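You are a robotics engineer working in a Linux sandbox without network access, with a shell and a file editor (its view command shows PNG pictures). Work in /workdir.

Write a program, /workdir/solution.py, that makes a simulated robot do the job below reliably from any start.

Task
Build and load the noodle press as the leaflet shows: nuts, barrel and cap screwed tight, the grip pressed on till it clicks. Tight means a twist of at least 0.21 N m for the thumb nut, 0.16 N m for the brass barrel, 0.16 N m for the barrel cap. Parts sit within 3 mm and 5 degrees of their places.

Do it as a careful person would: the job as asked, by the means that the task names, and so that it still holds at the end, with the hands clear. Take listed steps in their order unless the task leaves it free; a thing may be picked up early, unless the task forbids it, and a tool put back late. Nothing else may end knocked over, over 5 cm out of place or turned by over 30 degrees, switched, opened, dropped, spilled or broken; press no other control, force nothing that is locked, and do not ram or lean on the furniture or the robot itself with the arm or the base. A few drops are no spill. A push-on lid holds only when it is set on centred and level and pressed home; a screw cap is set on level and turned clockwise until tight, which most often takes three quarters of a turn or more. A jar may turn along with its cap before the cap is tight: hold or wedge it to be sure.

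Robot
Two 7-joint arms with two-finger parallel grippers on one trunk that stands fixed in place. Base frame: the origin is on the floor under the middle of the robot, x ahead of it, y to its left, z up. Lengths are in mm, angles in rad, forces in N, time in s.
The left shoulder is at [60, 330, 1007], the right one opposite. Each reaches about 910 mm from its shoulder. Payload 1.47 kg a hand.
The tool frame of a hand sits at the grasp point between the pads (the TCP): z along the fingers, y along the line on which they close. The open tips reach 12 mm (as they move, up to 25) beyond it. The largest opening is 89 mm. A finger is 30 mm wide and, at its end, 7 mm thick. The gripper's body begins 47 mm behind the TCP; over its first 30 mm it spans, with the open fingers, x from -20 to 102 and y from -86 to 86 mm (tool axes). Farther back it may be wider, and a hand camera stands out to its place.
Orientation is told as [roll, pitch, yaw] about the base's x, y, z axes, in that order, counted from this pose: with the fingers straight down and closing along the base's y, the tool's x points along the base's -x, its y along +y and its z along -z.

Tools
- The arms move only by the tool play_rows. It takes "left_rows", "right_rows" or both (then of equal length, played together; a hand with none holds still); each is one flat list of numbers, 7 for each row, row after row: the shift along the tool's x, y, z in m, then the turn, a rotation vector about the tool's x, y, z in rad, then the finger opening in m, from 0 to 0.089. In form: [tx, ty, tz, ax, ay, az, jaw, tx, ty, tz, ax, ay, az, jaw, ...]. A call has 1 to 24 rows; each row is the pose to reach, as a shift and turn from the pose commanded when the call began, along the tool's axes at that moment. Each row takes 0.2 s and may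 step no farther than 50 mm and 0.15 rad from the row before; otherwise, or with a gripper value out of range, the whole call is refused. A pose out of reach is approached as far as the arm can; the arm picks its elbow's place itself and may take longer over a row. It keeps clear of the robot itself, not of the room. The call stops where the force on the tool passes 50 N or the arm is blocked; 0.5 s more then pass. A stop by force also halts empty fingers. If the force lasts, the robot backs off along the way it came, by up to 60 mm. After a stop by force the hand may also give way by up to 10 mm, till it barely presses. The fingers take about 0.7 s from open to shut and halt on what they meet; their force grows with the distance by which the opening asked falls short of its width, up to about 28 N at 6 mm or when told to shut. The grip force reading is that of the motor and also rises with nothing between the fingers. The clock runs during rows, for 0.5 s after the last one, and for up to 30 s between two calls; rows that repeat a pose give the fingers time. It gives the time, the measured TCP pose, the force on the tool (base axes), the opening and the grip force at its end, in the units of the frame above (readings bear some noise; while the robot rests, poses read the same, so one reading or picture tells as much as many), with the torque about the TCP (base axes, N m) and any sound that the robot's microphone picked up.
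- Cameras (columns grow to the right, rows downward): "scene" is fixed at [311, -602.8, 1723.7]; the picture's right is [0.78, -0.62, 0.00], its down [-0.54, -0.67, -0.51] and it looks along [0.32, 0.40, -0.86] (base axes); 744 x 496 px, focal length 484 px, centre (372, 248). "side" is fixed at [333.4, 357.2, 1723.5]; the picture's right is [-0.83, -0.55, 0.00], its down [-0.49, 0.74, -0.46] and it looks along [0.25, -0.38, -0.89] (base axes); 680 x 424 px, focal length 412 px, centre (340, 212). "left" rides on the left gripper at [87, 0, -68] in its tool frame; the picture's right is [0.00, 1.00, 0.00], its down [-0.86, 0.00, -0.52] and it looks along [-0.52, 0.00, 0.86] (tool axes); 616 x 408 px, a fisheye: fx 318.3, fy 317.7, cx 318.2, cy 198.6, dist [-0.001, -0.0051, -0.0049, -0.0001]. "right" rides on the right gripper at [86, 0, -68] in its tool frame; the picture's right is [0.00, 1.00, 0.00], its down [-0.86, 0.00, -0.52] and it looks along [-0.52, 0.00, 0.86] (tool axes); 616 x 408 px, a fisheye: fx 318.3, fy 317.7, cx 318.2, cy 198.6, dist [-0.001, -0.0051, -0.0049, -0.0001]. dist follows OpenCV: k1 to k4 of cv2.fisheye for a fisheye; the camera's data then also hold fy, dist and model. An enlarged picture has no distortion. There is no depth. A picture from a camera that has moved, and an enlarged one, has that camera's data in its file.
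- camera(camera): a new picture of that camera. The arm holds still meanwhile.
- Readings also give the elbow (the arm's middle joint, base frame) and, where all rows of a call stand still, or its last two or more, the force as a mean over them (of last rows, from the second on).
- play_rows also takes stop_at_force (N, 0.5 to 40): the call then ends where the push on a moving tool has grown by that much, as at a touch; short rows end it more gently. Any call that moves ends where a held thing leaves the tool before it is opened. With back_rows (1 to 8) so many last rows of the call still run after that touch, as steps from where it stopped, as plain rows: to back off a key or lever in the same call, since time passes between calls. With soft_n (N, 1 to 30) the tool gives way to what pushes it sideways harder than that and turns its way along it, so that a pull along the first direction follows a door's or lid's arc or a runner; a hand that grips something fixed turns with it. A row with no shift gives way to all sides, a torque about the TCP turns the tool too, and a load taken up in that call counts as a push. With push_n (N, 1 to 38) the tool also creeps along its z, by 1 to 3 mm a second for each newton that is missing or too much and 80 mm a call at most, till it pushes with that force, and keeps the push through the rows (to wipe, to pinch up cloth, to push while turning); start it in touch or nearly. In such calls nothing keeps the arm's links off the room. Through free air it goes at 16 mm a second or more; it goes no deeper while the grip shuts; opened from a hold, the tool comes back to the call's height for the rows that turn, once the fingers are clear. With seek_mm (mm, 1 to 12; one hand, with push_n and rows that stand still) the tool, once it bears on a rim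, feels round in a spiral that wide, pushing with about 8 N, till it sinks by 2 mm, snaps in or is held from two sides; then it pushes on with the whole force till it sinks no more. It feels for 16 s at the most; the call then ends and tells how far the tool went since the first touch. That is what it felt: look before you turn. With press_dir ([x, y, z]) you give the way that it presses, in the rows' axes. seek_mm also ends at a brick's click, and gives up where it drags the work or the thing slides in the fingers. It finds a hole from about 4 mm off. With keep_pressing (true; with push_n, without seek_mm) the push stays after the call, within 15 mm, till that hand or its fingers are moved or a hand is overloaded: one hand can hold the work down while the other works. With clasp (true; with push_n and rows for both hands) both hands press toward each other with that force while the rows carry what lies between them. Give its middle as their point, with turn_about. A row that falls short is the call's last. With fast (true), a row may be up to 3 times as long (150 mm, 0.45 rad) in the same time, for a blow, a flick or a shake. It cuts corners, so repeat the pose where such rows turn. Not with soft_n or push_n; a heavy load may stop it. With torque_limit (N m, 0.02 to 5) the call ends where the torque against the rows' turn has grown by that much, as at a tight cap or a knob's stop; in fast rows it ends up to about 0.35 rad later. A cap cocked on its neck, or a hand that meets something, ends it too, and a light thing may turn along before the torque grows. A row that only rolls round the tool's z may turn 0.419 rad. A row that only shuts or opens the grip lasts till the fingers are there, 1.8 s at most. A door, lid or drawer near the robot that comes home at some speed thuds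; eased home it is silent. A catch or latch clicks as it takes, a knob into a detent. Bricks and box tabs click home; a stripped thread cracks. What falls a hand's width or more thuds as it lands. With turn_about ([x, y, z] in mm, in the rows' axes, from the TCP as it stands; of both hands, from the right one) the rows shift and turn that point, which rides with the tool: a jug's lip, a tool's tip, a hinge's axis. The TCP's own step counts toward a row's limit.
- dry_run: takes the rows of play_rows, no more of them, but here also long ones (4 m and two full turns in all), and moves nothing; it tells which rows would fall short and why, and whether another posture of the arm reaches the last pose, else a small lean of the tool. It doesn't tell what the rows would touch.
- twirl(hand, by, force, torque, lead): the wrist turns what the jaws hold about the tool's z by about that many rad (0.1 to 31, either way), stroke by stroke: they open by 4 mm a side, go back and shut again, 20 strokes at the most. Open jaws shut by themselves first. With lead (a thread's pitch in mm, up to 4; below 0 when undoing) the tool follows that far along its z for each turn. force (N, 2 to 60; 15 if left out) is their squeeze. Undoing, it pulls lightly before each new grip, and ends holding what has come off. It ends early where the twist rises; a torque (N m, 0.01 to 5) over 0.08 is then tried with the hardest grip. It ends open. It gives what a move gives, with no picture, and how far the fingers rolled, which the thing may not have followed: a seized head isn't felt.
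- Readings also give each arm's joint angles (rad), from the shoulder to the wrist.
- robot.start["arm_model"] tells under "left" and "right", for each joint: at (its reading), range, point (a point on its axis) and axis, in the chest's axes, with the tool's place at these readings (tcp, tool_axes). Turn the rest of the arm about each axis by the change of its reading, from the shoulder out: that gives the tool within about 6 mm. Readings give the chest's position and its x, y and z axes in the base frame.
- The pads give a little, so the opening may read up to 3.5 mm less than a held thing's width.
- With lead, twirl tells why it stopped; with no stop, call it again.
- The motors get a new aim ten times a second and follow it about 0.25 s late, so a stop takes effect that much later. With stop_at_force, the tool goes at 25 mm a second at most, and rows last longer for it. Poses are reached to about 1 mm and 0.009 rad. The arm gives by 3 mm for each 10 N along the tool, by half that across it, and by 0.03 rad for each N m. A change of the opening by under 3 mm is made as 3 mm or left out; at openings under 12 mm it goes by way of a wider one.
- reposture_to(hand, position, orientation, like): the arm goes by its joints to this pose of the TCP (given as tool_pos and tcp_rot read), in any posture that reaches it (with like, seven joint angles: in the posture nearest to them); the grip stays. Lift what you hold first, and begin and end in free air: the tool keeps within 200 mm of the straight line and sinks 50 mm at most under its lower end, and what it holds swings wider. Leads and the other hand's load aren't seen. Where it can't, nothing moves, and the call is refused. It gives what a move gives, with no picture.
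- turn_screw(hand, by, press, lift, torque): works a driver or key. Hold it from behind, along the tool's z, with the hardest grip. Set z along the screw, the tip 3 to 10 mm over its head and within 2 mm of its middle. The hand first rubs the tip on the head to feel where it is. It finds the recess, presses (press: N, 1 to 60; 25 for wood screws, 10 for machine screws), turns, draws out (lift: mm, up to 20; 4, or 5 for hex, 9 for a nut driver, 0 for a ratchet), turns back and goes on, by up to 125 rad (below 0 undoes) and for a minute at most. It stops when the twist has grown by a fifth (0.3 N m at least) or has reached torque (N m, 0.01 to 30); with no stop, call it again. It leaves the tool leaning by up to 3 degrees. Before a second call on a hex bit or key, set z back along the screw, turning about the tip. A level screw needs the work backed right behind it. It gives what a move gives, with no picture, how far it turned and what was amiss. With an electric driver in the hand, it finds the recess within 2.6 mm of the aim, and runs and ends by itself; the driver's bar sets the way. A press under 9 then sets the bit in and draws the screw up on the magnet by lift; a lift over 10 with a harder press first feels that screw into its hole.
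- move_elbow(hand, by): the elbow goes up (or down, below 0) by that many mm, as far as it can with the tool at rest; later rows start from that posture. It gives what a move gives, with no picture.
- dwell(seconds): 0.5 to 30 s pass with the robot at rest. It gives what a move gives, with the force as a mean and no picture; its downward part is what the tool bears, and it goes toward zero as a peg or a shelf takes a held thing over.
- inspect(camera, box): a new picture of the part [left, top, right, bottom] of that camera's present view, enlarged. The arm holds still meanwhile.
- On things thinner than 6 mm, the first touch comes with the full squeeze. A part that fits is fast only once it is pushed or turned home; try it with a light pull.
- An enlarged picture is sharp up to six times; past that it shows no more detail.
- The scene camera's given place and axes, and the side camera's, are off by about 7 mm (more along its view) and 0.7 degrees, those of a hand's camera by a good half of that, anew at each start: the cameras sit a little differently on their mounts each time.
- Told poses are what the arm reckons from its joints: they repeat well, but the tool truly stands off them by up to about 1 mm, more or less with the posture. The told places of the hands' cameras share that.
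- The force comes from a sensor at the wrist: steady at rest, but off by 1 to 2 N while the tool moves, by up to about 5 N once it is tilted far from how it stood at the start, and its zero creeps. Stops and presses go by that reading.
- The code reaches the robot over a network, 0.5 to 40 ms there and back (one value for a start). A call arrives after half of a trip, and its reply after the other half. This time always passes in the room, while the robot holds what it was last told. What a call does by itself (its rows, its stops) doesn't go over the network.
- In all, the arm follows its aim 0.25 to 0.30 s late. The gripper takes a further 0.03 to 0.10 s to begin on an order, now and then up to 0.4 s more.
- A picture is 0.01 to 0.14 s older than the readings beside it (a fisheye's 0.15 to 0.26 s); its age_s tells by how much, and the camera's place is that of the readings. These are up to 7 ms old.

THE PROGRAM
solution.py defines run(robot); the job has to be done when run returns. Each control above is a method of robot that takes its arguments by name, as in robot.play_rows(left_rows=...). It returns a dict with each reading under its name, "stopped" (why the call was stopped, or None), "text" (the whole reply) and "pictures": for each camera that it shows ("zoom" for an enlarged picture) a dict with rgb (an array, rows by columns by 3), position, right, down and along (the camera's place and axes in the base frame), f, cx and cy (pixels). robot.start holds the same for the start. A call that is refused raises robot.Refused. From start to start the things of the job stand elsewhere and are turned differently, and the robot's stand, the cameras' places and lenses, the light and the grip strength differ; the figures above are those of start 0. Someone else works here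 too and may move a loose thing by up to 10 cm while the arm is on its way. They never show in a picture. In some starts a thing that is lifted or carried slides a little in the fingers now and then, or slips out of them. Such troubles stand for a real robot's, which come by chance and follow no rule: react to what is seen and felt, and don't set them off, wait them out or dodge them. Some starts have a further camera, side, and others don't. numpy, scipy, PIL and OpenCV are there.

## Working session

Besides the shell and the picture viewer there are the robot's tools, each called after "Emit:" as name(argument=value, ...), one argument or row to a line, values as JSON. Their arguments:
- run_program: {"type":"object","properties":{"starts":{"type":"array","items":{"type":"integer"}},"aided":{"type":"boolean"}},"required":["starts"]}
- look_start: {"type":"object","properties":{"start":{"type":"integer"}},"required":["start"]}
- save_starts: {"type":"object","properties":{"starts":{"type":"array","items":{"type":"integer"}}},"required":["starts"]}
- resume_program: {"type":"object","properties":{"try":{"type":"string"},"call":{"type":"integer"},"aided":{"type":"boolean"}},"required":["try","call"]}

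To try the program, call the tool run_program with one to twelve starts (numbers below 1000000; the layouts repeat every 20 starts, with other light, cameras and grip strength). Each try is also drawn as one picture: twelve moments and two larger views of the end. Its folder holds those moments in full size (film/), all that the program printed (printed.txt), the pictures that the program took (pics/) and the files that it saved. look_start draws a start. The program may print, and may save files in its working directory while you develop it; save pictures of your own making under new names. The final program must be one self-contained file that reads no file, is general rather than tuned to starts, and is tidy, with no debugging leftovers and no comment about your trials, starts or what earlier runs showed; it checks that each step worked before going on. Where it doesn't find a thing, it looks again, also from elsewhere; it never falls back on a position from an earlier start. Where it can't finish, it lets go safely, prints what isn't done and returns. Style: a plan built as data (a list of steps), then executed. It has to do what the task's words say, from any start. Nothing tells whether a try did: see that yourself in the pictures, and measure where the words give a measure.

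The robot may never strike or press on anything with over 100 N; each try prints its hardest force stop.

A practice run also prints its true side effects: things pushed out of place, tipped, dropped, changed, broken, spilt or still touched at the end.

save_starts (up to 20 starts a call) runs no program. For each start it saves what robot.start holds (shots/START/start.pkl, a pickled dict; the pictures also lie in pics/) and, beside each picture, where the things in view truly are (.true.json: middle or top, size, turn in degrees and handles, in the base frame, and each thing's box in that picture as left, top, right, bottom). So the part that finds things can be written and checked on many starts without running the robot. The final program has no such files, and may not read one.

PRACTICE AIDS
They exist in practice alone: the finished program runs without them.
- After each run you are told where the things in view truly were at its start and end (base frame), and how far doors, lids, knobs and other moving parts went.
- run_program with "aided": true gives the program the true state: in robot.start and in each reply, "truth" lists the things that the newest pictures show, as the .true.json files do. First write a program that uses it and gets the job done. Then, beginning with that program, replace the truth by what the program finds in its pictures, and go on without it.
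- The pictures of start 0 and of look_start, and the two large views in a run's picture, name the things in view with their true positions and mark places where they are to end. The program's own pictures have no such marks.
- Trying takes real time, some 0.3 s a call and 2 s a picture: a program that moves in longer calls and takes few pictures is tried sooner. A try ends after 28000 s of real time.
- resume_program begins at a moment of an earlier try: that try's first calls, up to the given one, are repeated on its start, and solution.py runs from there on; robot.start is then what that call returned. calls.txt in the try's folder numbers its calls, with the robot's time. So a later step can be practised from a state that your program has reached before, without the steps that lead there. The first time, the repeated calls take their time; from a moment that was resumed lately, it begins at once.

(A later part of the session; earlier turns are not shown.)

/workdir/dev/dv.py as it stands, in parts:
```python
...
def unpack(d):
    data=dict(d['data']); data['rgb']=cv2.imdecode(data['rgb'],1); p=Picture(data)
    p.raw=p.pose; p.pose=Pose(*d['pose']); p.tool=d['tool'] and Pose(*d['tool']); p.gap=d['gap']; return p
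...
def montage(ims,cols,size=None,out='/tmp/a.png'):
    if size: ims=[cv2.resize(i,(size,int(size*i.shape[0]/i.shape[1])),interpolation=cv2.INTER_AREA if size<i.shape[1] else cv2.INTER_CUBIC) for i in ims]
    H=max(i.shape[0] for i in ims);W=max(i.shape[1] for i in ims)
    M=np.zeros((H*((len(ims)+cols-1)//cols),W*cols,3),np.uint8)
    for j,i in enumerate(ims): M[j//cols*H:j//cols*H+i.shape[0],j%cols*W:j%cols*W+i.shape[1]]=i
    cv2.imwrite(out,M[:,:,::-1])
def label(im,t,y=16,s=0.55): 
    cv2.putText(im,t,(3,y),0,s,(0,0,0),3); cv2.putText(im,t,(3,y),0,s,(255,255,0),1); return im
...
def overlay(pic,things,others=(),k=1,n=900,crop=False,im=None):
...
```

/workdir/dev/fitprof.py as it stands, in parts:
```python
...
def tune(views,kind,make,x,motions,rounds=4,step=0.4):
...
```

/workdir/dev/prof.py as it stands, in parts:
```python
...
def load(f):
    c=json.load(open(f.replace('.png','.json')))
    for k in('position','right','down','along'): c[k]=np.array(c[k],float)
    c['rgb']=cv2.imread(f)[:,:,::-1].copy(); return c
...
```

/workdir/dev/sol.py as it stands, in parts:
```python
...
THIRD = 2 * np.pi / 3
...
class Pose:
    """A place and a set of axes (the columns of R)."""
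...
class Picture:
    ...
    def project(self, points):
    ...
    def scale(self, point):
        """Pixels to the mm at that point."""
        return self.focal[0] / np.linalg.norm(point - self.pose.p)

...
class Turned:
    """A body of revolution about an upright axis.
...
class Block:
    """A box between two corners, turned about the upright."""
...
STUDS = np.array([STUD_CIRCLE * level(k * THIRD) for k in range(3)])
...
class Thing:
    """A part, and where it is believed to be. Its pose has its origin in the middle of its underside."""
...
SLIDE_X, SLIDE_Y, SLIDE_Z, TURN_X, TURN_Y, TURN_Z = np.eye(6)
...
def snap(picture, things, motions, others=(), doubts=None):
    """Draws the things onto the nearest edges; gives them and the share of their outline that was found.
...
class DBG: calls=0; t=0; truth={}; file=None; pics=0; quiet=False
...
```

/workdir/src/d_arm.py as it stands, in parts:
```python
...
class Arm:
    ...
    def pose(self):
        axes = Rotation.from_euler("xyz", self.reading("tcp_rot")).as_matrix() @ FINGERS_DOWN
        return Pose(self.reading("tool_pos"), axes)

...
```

Emit:
run_program(
  starts=[17,6],
  aided=true,
)

```text
start 17: the program crashed; ended at 219 s after 134 calls; force stops 0; side effects: press yoke is still touched; picture: runs/009_start17/film.png
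truly, at the start (base frame, mm): press base middle [477.0, -507.0, 799.0], turned -138.0 degrees; catching cup middle [608.0, -611.0, 756.0], turned 139.0 degrees; press yoke middle [663.0, -354.0, 750.0], turned -84.0 degrees; press leg middle [741.0, -168.0, 787.0], turned -155.0 degrees; press leg middle [762.0, -214.0, 787.0], turned -155.0 degrees; press leg middle [783.0, -259.0, 787.0], turned -155.0 degrees; noodle die middle [332.0, -626.0, 748.0], turned -155.0 degrees; dough roll middle [271.0, -701.0, 757.0], turned -19.0 degrees; press plunger middle [360.0, -431.0, 783.0], turned -49.0 degrees; thumb nut middle [505.0, -311.0, 748.0], turned -8.0 degrees; thumb nut middle [572.0, -243.0, 748.0], turned -12.0 degrees; thumb nut middle [624.0, -197.0, 748.0], turned 44.0 degrees; brass barrel middle [152.0, -777.0, 767.0], turned 34.0 degrees; barrel cap middle [503.0, -713.0, 748.0], turned -24.0 degrees; plunger grip middle [236.0, -634.0, 755.0], turned 48.0 degrees
truly, at the end (base frame, mm): press base middle [477.0, -507.0, 799.0], turned -138.0 degrees; catching cup middle [477.0, -506.0, 772.0], turned 12.0 degrees; press yoke middle [664.0, -354.0, 750.0], turned -84.0 degrees; press leg middle [499.0, -439.0, 793.0], turned -144.0 degrees; press leg middle [406.0, -522.0, 793.0], turned -146.0 degrees; press leg middle [525.0, -560.0, 793.0], turned 165.0 degrees; noodle die middle [332.0, -626.0, 748.0], turned -155.0 degrees; dough roll middle [271.0, -701.0, 757.0], turned -19.0 degrees; press plunger middle [360.0, -431.0, 783.0], turned -49.0 degrees; thumb nut middle [505.0, -311.0, 748.0], turned -8.0 degrees; thumb nut middle [572.0, -243.0, 748.0], turned -12.0 degrees; thumb nut middle [624.0, -197.0, 748.0], turned 44.0 degrees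; brass barrel middle [152.0, -777.0, 767.0], turned 34.0 degrees; barrel cap middle [503.0, -713.0, 748.0], turned -24.0 degrees; plunger grip middle [236.0, -634.0, 755.0], turned 48.0 degrees; peg board middle [762.0, -213.0, 754.0], turned -154.0 degrees
Traceback (most recent call last):
  File "solution.py", line 1426, in run
    for k,z,m in SE: arm,t=put(H,k,z,m,k=='nut')
                           ~~~^^^^^^^^^^^^^^^^^^
  File "solution.py", line 1408, in put
    tr=H.pick(t,lambda:best_transfer(S,H.arms,t,turned_goals(t,S.base.pose@local),[x for x in TILTS if x<=HOLDS[k].tilt],rise))
  File "solution.py", line 1328, in pick
    self.grasp(arm, thing, pose)
    ~~~~~~~~~~^^^^^^^^^^^^^^^^^^
  File "solution.py", line 1299, in grasp
    raise Trouble(f"the fingers met something on their way to the {thing.kind}")
<run_path>.Trouble: the fingers met something on their way to the yoke

start 6: the program ran to its end; ended at 432 s after 182 calls; force stops 0; side effects: none; picture: runs/009_start6/film.png
truly, at the start (base frame, mm): press base middle [671.0, -91.0, 799.0], turned -85.0 degrees; catching cup middle [718.0, -446.0, 756.0], turned 89.0 degrees; press yoke middle [743.0, 177.0, 750.0], turned 79.0 degrees; press leg middle [656.0, 346.0, 787.0], turned -98.0 degrees; press leg middle [705.0, 339.0, 787.0], turned -98.0 degrees; press leg middle [755.0, 332.0, 787.0], turned -98.0 degrees; noodle die middle [543.0, -437.0, 748.0], turned -119.0 degrees; dough roll middle [850.0, -69.0, 757.0], turned 65.0 degrees; press plunger middle [856.0, -174.0, 783.0], turned -83.0 degrees; thumb nut middle [586.0, 132.0, 748.0], turned -160.0 degrees; thumb nut middle [574.0, 215.0, 748.0], turned 172.0 degrees; thumb nut middle [535.0, 130.0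, 748.0], turned -7.0 degrees; brass barrel middle [646.0, -274.0, 767.0], turned 125.0 degrees; barrel cap middle [514.0, -158.0, 748.0], turned -27.0 degrees; plunger grip middle [813.0, -288.0, 755.0], turned -1.0 degrees
truly, at the end (base frame, mm): press base middle [671.0, -91.0, 799.0], turned -86.0 degrees; catching cup middle [672.0, -90.0, 772.0], turned 65.0 degrees; press yoke middle [662.0, -76.0, 839.0], turned 35.0 degrees; press leg middle [771.0, -126.0, 760.0], turned -142.0 degrees; press leg middle [630.0, -31.0, 793.0], turned -126.0 degrees; press leg middle [643.0, -168.0, 793.0], turned -180.0 degrees; noodle die middle [543.0, -437.0, 748.0], turned -119.0 degrees; dough roll middle [850.0, -69.0, 757.0], turned 65.0 degrees; press plunger middle [856.0, -174.0, 783.0], turned -83.0 degrees; thumb nut middle [586.0, 132.0, 748.0], turned -160.0 degrees; thumb nut middle [574.0, 215.0, 748.0], turned 172.0 degrees; thumb nut middle [743.0, -85.0, 852.0], turned 0.0 degrees; brass barrel middle [646.0, -274.0, 767.0], turned 125.0 degrees; barrel cap middle [514.0, -158.0, 748.0], turned -27.0 degrees; plunger grip middle [813.0, -288.0, 755.0], turned -1.0 degrees; noodle press leaflet middle [1025.0, -30.0, 873.0], turned -96.0 degrees
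357.4
left_tool_pos: [277.8, 638.5, 1102.3]
left_tcp_rot: [-0.002, 0.005, -2.182]
left_ft_force: [0.0, -0.1, 0.8]
left_mean force: [0.14, -0.01, 0.87]
left_torque: [0.02, 0.0, -0.01]
left_finger_gap: 75.1
left_gripper_force: 0.0
left_joint angles: [-1.314, -0.354, 0.288, 1.993, 0.098, 1.485, -0.093]
left_elbow: [61.0, 273.1, 1298.9]
right_tool_pos: [739.6, -85.4, 874.2]
right_tcp_rot: [-0.169, -0.068, 1.459]
right_ft_force: [-0.3, 0.4, 0.0]
right_mean force: [-0.1, 0.45, -0.34]
right_torque: [-0.06, -0.03, -0.01]
right_finger_gap: 42.4
right_gripper_force: 0.0
right_joint angles: [0.483, 0.873, -0.23, 1.089, 0.19, 1.018, 1.951]
right_elbow: [293.2, -221.1, 1156.1]
chest position: [-0.1, 0.0, 1007.0]
chest axes: [[1.0, 0.0, 0.0], [0.0, 1.0, 0.0], [0.0, 0.0, 1.0]]
fingers rolled: 12.008
strokes: 5
time_s: 409.5
left_tool_pos: [277.8, 638.5, 1102.3]
left_tcp_rot: [-0.002, 0.005, -2.182]
left_ft_force: [-0.1, 0.1, 1.0]
left_mean force: [-0.02, 0.1, 0.85]
left_torque: [-0.01, -0.01, -0.01]
left_finger_gap: 75.1
left_gripper_force: 0.0
left_joint angles: [-1.312, -0.354, 0.286, 1.993, 0.098, 1.485, -0.091]
left_elbow: [60.0, 274.0, 1298.9]
right_tool_pos: [741.5, -86.9, 870.6]
right_tcp_rot: [-0.178, 0.031, 2.026]
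right_ft_force: [0.1, 0.8, 0.0]
right_mean force: [-0.33, 0.57, -0.2]
right_torque: [-0.11, 0.03, -0.01]
right_finger_gap: 42.4
right_gripper_force: 0.0
right_joint angles: [0.435, 0.876, -0.154, 1.082, 0.124, 1.011, 1.401]
right_elbow: [297.8, -228.9, 1155.1]
chest position: [-0.1, 0.0, 1007.0]
chest axes: [[1.0, 0.0, 0.0], [0.0, 1.0, 0.0], [0.0, 0.0, 1.0]]
fingers rolled: 12.008
strokes: 5
time_s: 432.2
left_tool_pos: [277.8, 638.5, 1102.3]
left_tcp_rot: [-0.002, 0.005, -2.182]
left_ft_force: [-0.4, -0.1, 1.1]
left_mean force: [-0.3, -0.14, 0.93]
left_torque: [0.03, -0.05, -0.01]
left_finger_gap: 75.1
left_gripper_force: 0.0
left_joint angles: [-1.311, -0.354, 0.286, 1.993, 0.098, 1.485, -0.091]
left_elbow: [60.0, 274.0, 1298.9]
right_tool_pos: [740.5, -86.0, 870.5]
right_tcp_rot: [0.028, 0.183, -2.768]
right_ft_force: [0.0, 0.6, 0.0]
right_mean force: [0.06, 0.61, -0.03]
right_torque: [-0.08, 0.01, -0.01]
right_finger_gap: 42.9
right_gripper_force: 0.1
right_joint angles: [0.291, 0.866, 0.099, 1.096, -0.119, 1.002, 0.035]
right_elbow: [305.1, -251.0, 1157.0]
chest position: [-0.1, 0.0, 1007.0]
chest axes: [[1.0, 0.0, 0.0], [0.0, 1.0, 0.0], [0.0, 0.0, 1.0]]
fingers rolled: 1.484
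strokes: 3
stopped: the twist at the wrist rose to the torque asked for
```

```bash
cd /workdir; grep -v "update\|found" runs/009_start6/log.txt | cut -c1-230; echo; grep -v "update\|found" runs/009_start17/log.txt | tail -22 | cut -c1-200
```

```text
[6 0s] pick cup right cost 21 swing, tilt [0. 0.]
[9 24s]    > reposture_to 
[18 42s]    > reposture_to 
[27 57s] calibrated right on base [0.74 1.56 0.29] [-0.06 -0.04  0.17] miss 0.3 z 739.8 (belief-truth [ 1.3 -0.3 -0.2] z[740.0, 858.0] yaw -85.0 tilt 0) [ 0.1 -0.   0.3] [-0.1  0.3  0.1] [ 0.1 -0.3 -0.9] [-0.   0.   0.2] [ 0.1 -0.
[27 57s] pick cup right cost 17 swing, tilt [0. 0.]
[30 66s]   measure cup [0.1 0.1] 0.73 (belief-truth [ 1.4 -0.1 -0.4] z[740.0, 771.0] yaw 89.0 tilt 0)
[32 68s]   measure cup [ 2.6 -4.7] 0.0 (belief-truth [ 48.9 -74.7  -0.4] z[740.0, 771.0] yaw 90.0 tilt 0)
[32 68s] pick cup right cost 19 swing, tilt [0. 0.]
[34 70s]   gone cup [ 674. -378.  756.] 0.75
[35 70s]   measure cup [ 1.6 -0.4] 0.59 (belief-truth [ 2.1 -2.1 -0.4] z[740.0, 771.0] yaw 90.0 tilt 0)
[35 70s] pick cup right cost 19 swing, tilt [-10.   0.]
[38 73s]   measure cup [-0.2  0.4] 0.78 (belief-truth [ 1.8 -1.1 -0.4] z[740.0, 771.0] yaw 90.0 tilt 0)
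[40 76s]   measure cup [-0.3 -0.4] 0.36 (belief-truth [ 1.4 -1.5 -0.4] z[740.0, 771.0] yaw 90.0 tilt 0)
[42 79s]   grasp cup gap 81.6 grip 27.6 force [-0.2 -0.2  0.3] off [0.35 1.05 1.05]
[43 79s]   hold cup gap 81.6 ahead/across/up [ 0.13 -0.29 -0.1 ] turn [ 0.99 -0.18] q 0.53 (belief-truth [ 1.  -1.5 -0.4] z[740.0, 771.0] yaw 90.0 tilt 0)
[46 82s]   hold cup gap 81.6 ahead/across/up [-0.35  0.17 -0.05] turn [ 1.   -0.21] q 0.47 (belief-truth [ 1.3 -1.6  0.5] z[800.0, 831.0] yaw 90.0 tilt 0)
[48 85s]   hold cup gap 81.6 ahead/across/up [-0.24 -0.43 -0.04] turn [ 0.88 -0.18] q 0.49 (belief-truth [ 1.8 -1.3 -0.2] z[891.0, 923.0] yaw 65.0 tilt 0)
[50 85s]   press [-0.02  0.52  0.  ] 0.6241411161298571 (belief-truth [ 1.3  0.  -0. ] z[740.0, 858.0] yaw -85.0 tilt 0)
[51 88s]   at mouth, off [-0.19 -1.47 -2.  ]
[52 90s]    > play_rows right joints allow a turn about the tool's z of: [2.094, -4.712] | stopped in row 8 (right hand): the force on the tool changed by as much as was asked; the commanded pose now lies on the row's line, as far
[52 90s]   lower: above 5.9 aside [ 0.41 -1.27] push [0.4 0.1 1. ]
[52 90s]   seated at [ 0.28 -1.32 15.9 ] push [0.2 0.1 0.5]
[55 94s]   after (belief-truth [ 0.3 -1.  -2.4] z[756.0, 787.0] yaw 65.0 tilt 0)
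[55 94s] pick leg left cost 38 swing, tilt [ 0. 25.]
[58 103s]    > reposture_to 
[61 108s]   gone leg [759. 335. 778.] 0.74
[72 124s] calibrated left on yoke [0.6  1.12 1.57] [ 0.24 -0.4  -1.83] miss 0.55 z 737.9 (belief-truth [-0.1  0.6 -2.1] z[740.0, 760.0] yaw 79.0 tilt 0) [-0.2  0.1  0.3] [0.  0.  0.7] [-0.6  0.4 -0.3] [-0.   0.  -0.5] [-0.2 -1.2 -
[72 124s] pick leg left cost 38 swing, tilt [ 0. 25.]
[75 134s]   measure leg [ 0.6 -0.1] 0.73 (belief-truth [ 0.6 -0.7  0.5] z[750.0, 825.0] yaw -98.0 tilt 0)
[77 137s]   measure leg [0.3 0.2] 0.66 (belief-truth [ 0.9 -0.5  0.5] z[750.0, 825.0] yaw -98.0 tilt 0)
[79 140s]   grasp leg gap 17.7 grip 21.6 force [-0.7  0.2  0.5] off [-0.23  0.65 -0.53]
[80 140s]   hold leg gap 17.7 ahead/across/up [ 2.08  0.5  -0.41] turn [2.53 1.51] q 0.64 (belief-truth [ 1.  -0.1 -0.5] z[750.0, 825.0] yaw -99.0 tilt 1)
[83 143s]   hold leg gap 17.7 ahead/across/up [ 0.21  0.46 -1.21] turn [0.06 0.09] q 0.67 (belief-truth [ 1.2 -0.6  0.4] z[810.0, 885.0] yaw -99.0 tilt 1)
[85 147s]   hold leg gap 17.7 ahead/across/up [ 0.08  0.74 -1.48] turn [-0.1 -2.2] q 0.76 (belief-truth [ 0.5 -0.1 -0.4] z[892.0, 968.0] yaw -136.0 tilt 1)
[87 147s]   press [ 1.22 -4.17  0.  ] 0.35146230572267256 (belief-truth [ 0.4 -3.  -0. ] z[740.0, 858.0] yaw -85.0 tilt 0)
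[88 149s]   at mouth, off [-0.53 -0.01 -0.6 ]
[89 151s]    > play_rows left joints allow a turn about the tool's z of: [3.316, -2.967] | stopped in row 4 (left hand): the force on the tool changed by as much as was asked; the commanded pose now lies on the row's line, as far 
[89 151s]   lower: above 100.9 aside [-0.23 -0.41] push [0.  0.  0.3]
[89 151s]   seated at [ 71.97  -0.12 117.9 ] push [ 0.  -0.2  0.3]
[92 154s]   after (belief-truth [-27.6  29.1  31.5] z[737.0, 783.0] yaw -142.0 tilt 109)
[92 154s] pick leg left cost 13 swing, tilt [0. 0.]
[95 158s]   measure leg [-0.4  0.5] 0.76 (belief-truth [1.5 0.3 0.5] z[750.0, 825.0] yaw -98.0 tilt 0)
[97 161s]   measure leg [ 0.1 -0. ] 0.65 (belief-truth [1.6 0.3 0.5] z[750.0, 825.0] yaw -98.0 tilt 0)
[99 164s]   grasp leg gap 17.7 grip 20.6 force [ 0.  -0.4  0.3] off [-2.01  0.35  1.6 ]
[100 164s]   hold leg gap 17.7 ahead/across/up [ 0.49  0.41 -1.34] turn [1.82 4.34] q 0.68 (belief-truth [ 1.6 -0.2 -0.5] z[750.0, 825.0] yaw -98.0 tilt 0)
[103 166s]   hold leg gap 17.7 ahead/across/up [ 0.34  0.18 -1.79] turn [1.56 7.09] q 0.7 (belief-truth [ 0.5  0.1 -0.1] z[810.0, 885.0] yaw -98.0 tilt 0)
[105 170s]   hold leg gap 17.7 ahead/across/up [-0.95 -0.08 -2.63] turn [-0.32 -2.46] q 0.71 (belief-truth [ 0.7 -0.2  0.3] z[893.0, 968.0] yaw -134.0 tilt 0)
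[107 170s]   press [0.31 0.   0.  ] 0.39222299347297224 (belief-truth [ 2.9  2.2 -0. ] z[740.0, 858.0] yaw -85.0 tilt 0)
[108 173s]   at mouth, off [-0.49 -0.46 -0.5 ]
[109 178s]   lower: above -0.4 aside [-0.49 -0.56] push [ 0.8 -0.6  0.6]
[110 179s]    > play_rows left joints allow a turn about the tool's z of: [3.491, -2.967] | stopped in row 5 (left hand): the force on the tool changed by as much as was asked; the commanded pose now lies on the row's line, as far
[110 179s]   lower: above 6.2 aside [-0.49 -1.06] push [-0.4  0.2  0.1]
[110 179s]   seated at [-36.73  61.45  16.2 ] push [ 0.4 -0.3  0.6]
[113 183s]   after (belief-truth [ 1.3  0.3 -1.5] z[756.0, 831.0] yaw -126.0 tilt 0)
[113 183s] pick leg left cost 33 swing, tilt [ 0. 20.]
[116 186s]   measure leg [-0.4 -0.4] 0.58 (belief-truth [-2.2 -1.  -9.5] z[750.0, 825.0] yaw -98.0 tilt 0)
[118 188s]   measure leg [-1.3  2.2] 0.46 (belief-truth [-3.5  1.2 -9.5] z[750.0, 825.0] yaw -98.0 tilt 0)
[120 191s]   grasp leg gap 17.7 grip 20.2 force [-0.3  0.   0.4] off [-1.28 -0.32  1.3 ]
[121 191s]   hold leg gap 17.7 ahead/across/up [-1.68  0.1   3.28] turn [-3.55  2.5 ] q 0.53 (belief-truth [ -3.5   0.4 -10.5] z[750.0, 825.0] yaw -99.0 tilt 1)
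[124 194s]   hold leg gap 17.7 ahead/across/up [0.08 1.14 0.85] turn [ 2.17 -3.57] q 0.38 (belief-truth [ -2.9   0.1 -10.8] z[810.0, 885.0] yaw -99.0 tilt 1)
[126 198s]   hold leg gap 17.7 ahead/across/up [ 7.03 -0.09  1.7 ] turn [ 9.11 -0.22] q 0.49 (belief-truth [ -2.2   2.  -10.3] z[903.0, 979.0] yaw -143.0 tilt 1)
[128 198s]   press [0.52 0.75 0.  ] 0.4826431654009291 (belief-truth [-0.9  0.3 -0. ] z[740.0, 858.0] yaw -85.0 tilt 0)
[129 201s]   at mouth, off [ 0.14  0.74 -0.1 ]
[130 203s]    > play_rows left joints allow a turn about the tool's z of: [3.316, -3.142] | stopped in row 6 (left hand): the force on the tool changed by as much as was asked; the commanded pose now lies on the row's line, as far
[130 203s]   lower: above 90.9 aside [0.24 0.14] push [0.1 0.2 0.7]
[130 203s]   seated at [-35.48 -62.54 107.92] push [0.2 0.1 1. ]
[133 206s]   after (belief-truth [-1.9 11.4 -1.5] z[756.0, 831.0] yaw -180.0 tilt 0)
[133 206s] pick yoke left cost 16 swing, tilt [ 3. 15.]
[136 210s]   measure yoke [-0.  -0.5] 0.48 (belief-truth [ 0.7 -0.8 -0. ] z[740.0, 760.0] yaw 79.0 tilt 0)
[138 213s]   measure yoke [-0.  -0.8] 0.37 (belief-truth [ 0.7 -1.5 -0. ] z[740.0, 760.0] yaw 79.0 tilt 0)
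[140 216s]   grasp yoke gap 66.0 grip 27.1 force [0.1 0.3 7.3] off [ 2.56 -0.49 -6.06]
[141 216s]   hold yoke gap 66.0 ahead/across/up [ 1.14  0.51 -2.33] turn [0.11 0.6 ] q 0.62 (belief-truth [-1.2 -0.1 -0. ] z[740.0, 760.0] yaw 79.0 tilt 0)
[144 219s]   hold yoke gap 66.0 ahead/across/up [ 1.3   0.63 -2.53] turn [0.53 0.63] q 0.52 (belief-truth [-0.5  0.5  0. ] z[793.0, 813.0] yaw 79.0 tilt 0)
[146 222s]   hold yoke gap 66.0 ahead/across/up [ 1.39  0.29 -2.2 ] turn [0.36 0.58] q 0.54 (belief-truth [-0.8  1.   0.2] z[893.0, 913.0] yaw 33.0 tilt 0)
[148 222s]   press [-0.28  0.14  0.  ] 0.4032978091235107 (belief-truth [ 1.4  0.6 -0. ] z[740.0, 858.0] yaw -85.0 tilt 0)
[149 225s]   at mouth, off [-0.1   0.65 -0.3 ]
[150 227s]    > play_rows left joints allow a turn about the tool's z of: [2.967, -3.491] | stopped in row 5 (left hand): the force on the tool changed by as much as was asked; the commanded pose now lies on the row's line, as far
[150 227s]   lower: above 22.5 aside [-0.9   0.95] push [-0.2 -0.8 -0.4]
[150 227s]   seated at [ -1.05   0.97 114.51] push [-0.1 -1.2 -1. ]
[153 229s]   after (belief-truth [0.  0.3 1. ] z[816.0, 861.0] yaw 35.0 tilt 7)
[153 229s] pick nut right cost 11 swing, tilt [-20.  10.]
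[159 246s]   measure nut [ 0.1 -1.1] 0.74 (belief-truth [ 1.2 -0.2  0. ] z[740.0, 756.0] yaw -7.0 tilt 0)
[161 248s]   measure nut [0.3 0.7] 0.75 (belief-truth [1.4 0.5 0. ] z[740.0, 756.0] yaw -7.0 tilt 0)
[163 252s]   grasp nut gap 28.1 grip 21.5 force [-0.3  0.3  0.2] off [-0.06 -0.22 -0.63]
[164 252s]   hold nut gap 28.1 ahead/across/up [-0.08  0.41  0.09] turn [0.52 0.04] q 0.62 (belief-truth [ 1.3 -0.2  0. ] z[740.0, 756.0] yaw -7.0 tilt 0)
[167 255s]   hold nut gap 28.1 ahead/across/up [-0.53  0.37 -1.05] turn [-0.3  -0.52] q 0.67 (belief-truth [ 1.5  0.2 -0.2] z[801.0, 817.0] yaw -7.0 tilt 0)
[169 258s]   hold nut gap 28.1 ahead/across/up [-0.69  0.55 -0.13] turn [-0.03  0.03] q 0.68 (belief-truth [ 1.7 -0.4 -0.3] z[894.0, 910.0] yaw -2.0 tilt 0)
[171 258s]   press [-1.19  0.58  0.  ] 0.5507898529406026 (belief-truth [ 1.  -0.8 -0. ] z[740.0, 858.0] yaw -85.0 tilt 0)
[172 261s]   at mouth, off [0.23 0.38 0.3 ]
[173 263s]    > play_rows right joints allow a turn about the tool's z of: [3.142, -3.316] | stopped in row 4 (right hand): the force on the tool changed by as much as was asked; the commanded pose now lies on the row's line, as f
[173 263s]   lower: above 6.9 aside [0.13 0.58] push [0.  0.3 1. ]
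[173 263s]   seated at [ 72.17   0.59 111.4 ] push [-0.3  0.6  1. ]
[174 263s] (belief-truth [ 0.9 -0.3  0.4] z[851.0, 867.0] yaw -3.0 tilt 0)
[175 306s]    > twirl fingers rolled: 12.008 | strokes: 5
[176 306s] (belief-truth [ 0.9 -0.3  2.4] z[849.0, 865.0] yaw 28.0 tilt 0) [740.7 -86.4 876.4]
[177 357s]    > twirl fingers rolled: 12.008 | strokes: 5
[178 357s] (belief-truth [ 0.9 -0.3  4.4] z[847.0, 863.0] yaw 60.0 tilt 0) [739.6 -85.4 874.2]
[179 410s]    > twirl fingers rolled: 12.008 | strokes: 5
[180 410s] (belief-truth [ 0.9 -0.3  7.4] z[844.0, 860.0] yaw 93.0 tilt 0) [741.5 -86.9 870.6]
[181 432s]    > twirl fingers rolled: 1.484 | strokes: 3 | stopped: the twist at the wrist rose to the torque asked for
[182 432s] (belief-truth [ 0.9 -0.3  7.4] z[844.0, 860.0] yaw 0.0 tilt 0) [740.5 -86.  870.5]

[97 153s]   seated at [-35.66  61.87  17.01] push [ 4.3  0.1 -1.5]
[100 157s]   after (belief-truth [ 0.6  0.4 -1.5] z[756.0, 831.0] yaw -146.0 tilt 0)
[100 157s] pick leg right cost 20 swing, tilt [0. 5.]
[103 161s]   measure leg [-0.2 -0.1] 0.7 (belief-truth [-0.1  1.   0.5] z[750.0, 825.0] yaw -155.0 tilt 0)
[105 163s]   measure leg [0.2 0. ] 0.74 (belief-truth [0.1 1.1 0.5] z[750.0, 825.0] yaw -155.0 tilt 0)
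[107 167s]   grasp leg gap 16.6 grip 16.3 force [-0.5  0.3  0.2] off [-1.49 -0.93  1.2 ]
[108 167s]   hold leg gap 16.6 ahead/across/up [-0.19 -0.31 -0.79] turn [-0.01 -0.64] q 0.65 (belief-truth [-0.   1.1 -0.5] z[750.0, 825.0] yaw -153.0 tilt 0)
[111 170s]   hold leg gap 16.6 ahead/across/up [-0.16 -0.31 -0.51] turn [-0.19  2.53] q 0.68 (belief-truth [0.4 1.  0.3] z[811.0, 886.0] yaw -153.0 tilt 0)
[113 174s]   hold leg gap 16.6 ahead/across/up [-0.12 -0.12 -0.49] turn [-0.43  4.82] q 0.69 (belief-truth [-0.2  0.8  0.4] z[892.0, 967.0] yaw 164.0 tilt 1)
[115 174s]   press [-0.62 -0.1   0.  ] 0.6227759913523058 (belief-truth [ 0.3  0.9 -0. ] z[740.0, 858.0] yaw -138.0 tilt 0)
[116 176s]   at mouth, off [-1.5   0.85 -1.1 ]
[117 181s]   lower: above -0.7 aside [-0.4   0.25] push [ 2.7 -0.3  0.7]
[118 182s]    > play_rows right joints allow a turn about the tool's z of: [2.793, -4.014] | stopped in row 4 (right hand): the force on the tool changed by as much as was asked; the commanded pose no
[118 182s]   lower: above 6.2 aside [-0.5   0.35] push [-2.4  0.3 -0.1]
[120 185s]    > play_rows right joints allow a turn about the tool's z of: [2.793, -4.014] | stopped in row 5 (right hand): the force on the tool changed by as much as was asked; the commanded pose no
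[120 185s]   lower: above 6.1 aside [-0.6   0.35] push [ 0.5 -0.4 -0.8]
[120 185s]   seated at [-35.77 -61.95  16.11] push [ 2.8 -0.2 -0.3]
[123 188s]   after (belief-truth [ 0.5  0.4 -1.5] z[756.0, 831.0] yaw 165.0 tilt 0)
[123 188s] pick yoke right cost 2 swing, tilt [9. 0.]
[128 200s]   measure yoke [-0. -0.] 0.68 (belief-truth [ 0.2  1.3 -0. ] z[740.0, 760.0] yaw -84.0 tilt 0)
[133 217s]   measure yoke [-0.5 -0.9] 0.55 (belief-truth [-0.3  0.4 -0. ] z[740.0, 760.0] yaw -84.0 tilt 0)
[134 219s]    > play_rows right joints allow a turn about the tool's z of: [3.84, -3.491] | stopped in row 5 (right hand): the force on the tool changed by as much as was asked; the commanded pose now
```

```bash
cd /workdir; cat > dev/kv.py <<'E'
import sys; sys.path.insert(0,'/workdir/dev')
from dv import *
DBG.quiet=True
def loadk(f):
    p,a,b,tr=pickle.load(open(f,'rb')); g=lambda L:[Thing(k,Pose(P,R),s) for k,P,R,s in L]
    return unpack(p),g(a),g(b),tr
def kfiles(run,keys):
    return [f for k in keys for f in sorted(glob.glob(f'/workdir/runs/*{run}/k{int(k):04d}_*.pkl' if k.isdigit() else f'/workdir/runs/*{run}/k*_{k}.pkl'))]
if __name__=='__main__':
    cols,size=int(sys.argv[1]),int(sys.argv[2]); ims=[]
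    for spec in sys.argv[3:]:
        run,keys=spec.split(':')
        for f in kfiles(run,keys.split(',')):
            p,a,b,tr=loadk(f); ims.append(label(overlay(p,a,b,k=1.5,n=500) if a else p.rgb.copy(),f.split('start')[1][:-4],30,1))
    montage(ims,cols,size)
E
python dev/kv.py 3 520 009_start6:87,107,136,141,40 009_start17:128
```

```text
(no output)
```

View /tmp/a.png

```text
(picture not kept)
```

```bash
cd /workdir; export OMP_NUM_THREADS=1; cat > /tmp/f1.py <<'E'
import sys; sys.path.insert(0,'/workdir/dev')
from fitprof import *
allv=pickle.load(open('/tmp/allv.pkl','rb'))
if sys.argv[1]=='base':
    V=[(p,f,()) for p,f in allv if f.kind=='base'][::2]
    def make(R,z1,r1,ro,zr,ri,rt,zt,z0): return [Turned("red",[(0,0),(R-z0,0),(R,z0),(R,z1),(r1,16),(ro,16),(ro,zr),(ri+1,zr),(ri,16),(0,16)])]+[Turned("mirror", [(0, 16), (4, 16, 0), (4, 104, 0), (0, 104)], at, 0.7) for at in STUDS]+[Turned("steel", [(0, 104), (4, 104), (4, zt), (rt, 118), (0, 118)], at, 3) for at in STUDS]
    tune(V,'base',make,dict(R=92,z1=13,r1=89,ro=38.5,zr=18.5,ri=34,rt=3,zt=116.5,z0=2),lambda f:[SLIDE_X,SLIDE_Y,TURN_Z,SLIDE_Z])
else:
    V=[(p,f,()) for p,f in allv if f.kind=='yoke']
    def make(rb,R,zl,ri,ro,rh,re,rc,w,za,zb,z0): return [Turned("red", [(rb, 0), (R-z0, 0),(R,z0), (R, 13), (ri, 13, 0), (ri, zl, 0.2), (rb, zl)]),Turned("brass", [(ri, 13), (ro, 13, 1), (ro, 19.3), (ro-0.7,20),(ri+1, 20), (ri, 19)])]+ [Turned("red", [(rh, 0), (re, 0), (re, 13), (rc, 13), (rh, 13-rc+rh, 1)], at) for at in STUDS]+ [Block("red", (30, -w, za), (64, w, zb), k * THIRD) for k in range(3)]
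    V=tune(V,'yoke',make,dict(rb=16.1,R=32.8,zl=9,ri=20.3,ro=23.4,rh=4.6,re=12,rc=6.5,w=8,za=0.5,zb=12,z0=0.5),lambda f:[SLIDE_X,SLIDE_Y,TURN_Z,SLIDE_Z])
    print([f.pose.p[2] for p,f,_ in V])
    from kv import *
    ims=[]
    for p,f in [(p,f) for p,f,_ in V[:2]]+[(p,a[0]) for p,a,b,t in map(loadk,kfiles('009_start17',['133'])+kfiles('009_start6',['141']))]:
        f=snap(p,[f],[SLIDE_X,SLIDE_Y,TURN_Z,SLIDE_Z])[0][0]; c=p.project(f.middle); h=int(80*p.scale(f.middle))
        ims+=[cv2.getRectSubPix(p.rgb,(h,h),tuple(map(float,c))),cv2.getRectSubPix(overlay(p,[f],k=2,n=900),(2*h,2*h),tuple(map(float,2*c)))]
    montage(ims,4,380)
E
python /tmp/f1.py base & python /tmp/f1.py yoke; wait
```

```text
0 0.637 [0.71 0.69 0.72 0.72] {'rb': 16.1, 'R': 32.8, 'zl': 12.6, 'ri': 20.3, 'ro': 23.8, 'rh': 4.6, 're': 12.4, 'rc': 6.1, 'w': 8.0, 'za': 2.1, 'zb': 11.2, 'z0': 1.3}
1 0.641 [0.74 0.71 0.72 0.71] {'rb': 16.34, 'R': 32.8, 'zl': 12.6, 'ri': 20.54, 'ro': 23.8, 'rh': 4.6, 're': 12.4, 'rc': 6.34, 'w': 8.0, 'za': 2.34, 'zb': 10.96, 'z0': 1.06}
2 0.643 [0.75 0.75 0.74 0.74] {'rb': 16.2, 'R': 32.8, 'zl': 12.74, 'ri': 20.54, 'ro': 23.94, 'rh': 4.6, 're': 12.4, 'rc': 6.34, 'w': 8.14, 'za': 2.48, 'zb': 10.96, 'z0': 1.06}
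3 0.642 [0.76 0.73 0.73 0.75] {'rb': 16.2, 'R': 32.8, 'zl': 12.74, 'ri': 20.54, 'ro': 23.94, 'rh': 4.6, 're': 12.4, 'rc': 6.34, 'w': 8.14, 'za': 2.6, 'zb': 10.96, 'z0': 1.06}
[740.5904296946836, 739.3545491438222, 739.3329775604014, 738.7960225001635]
0 0.57 [0.76 0.71 0.72 0.69 0.62 0.65 0.69 0.68 0.7  0.66 0.62 0.67 0.75 0.74 0.66] {'R': 92.0, 'z1': 12.6, 'r1': 89.4, 'ro': 38.9, 'zr': 17.7, 'ri': 34.8, 'rt': 3.0, 'zt': 116.5, 'z0': 2.0}
1 0.577 [0.77 0.75 0.75 0.7  0.68 0.69 0.73 0.71 0.74 0.7  0.69 0.74 0.74 0.75 0.72] {'R': 92.0, 'z1': 12.6, 'r1': 89.16, 'ro': 38.9, 'zr': 17.94, 'ri': 34.8, 'rt': 2.76, 'zt': 116.26, 'z0': 2.0}
2 0.578 [0.79 0.76 0.77 0.72 0.7  0.72 0.75 0.74 0.76 0.71 0.7  0.75 0.77 0.77 0.74] {'R': 92.0, 'z1': 12.6, 'r1': 89.16, 'ro': 38.9, 'zr': 17.94, 'ri': 34.8, 'rt': 2.76, 'zt': 116.12, 'z0': 2.0}
3 0.578 [0.8  0.77 0.78 0.72 0.7  0.71 0.74 0.74 0.76 0.72 0.7  0.77 0.77 0.78 0.74] {'R': 92.0, 'z1': 12.48, 'r1': 89.28, 'ro': 38.9, 'zr': 17.94, 'ri': 34.8, 'rt': 2.76, 'zt': 116.24, 'z0': 2.0}
```

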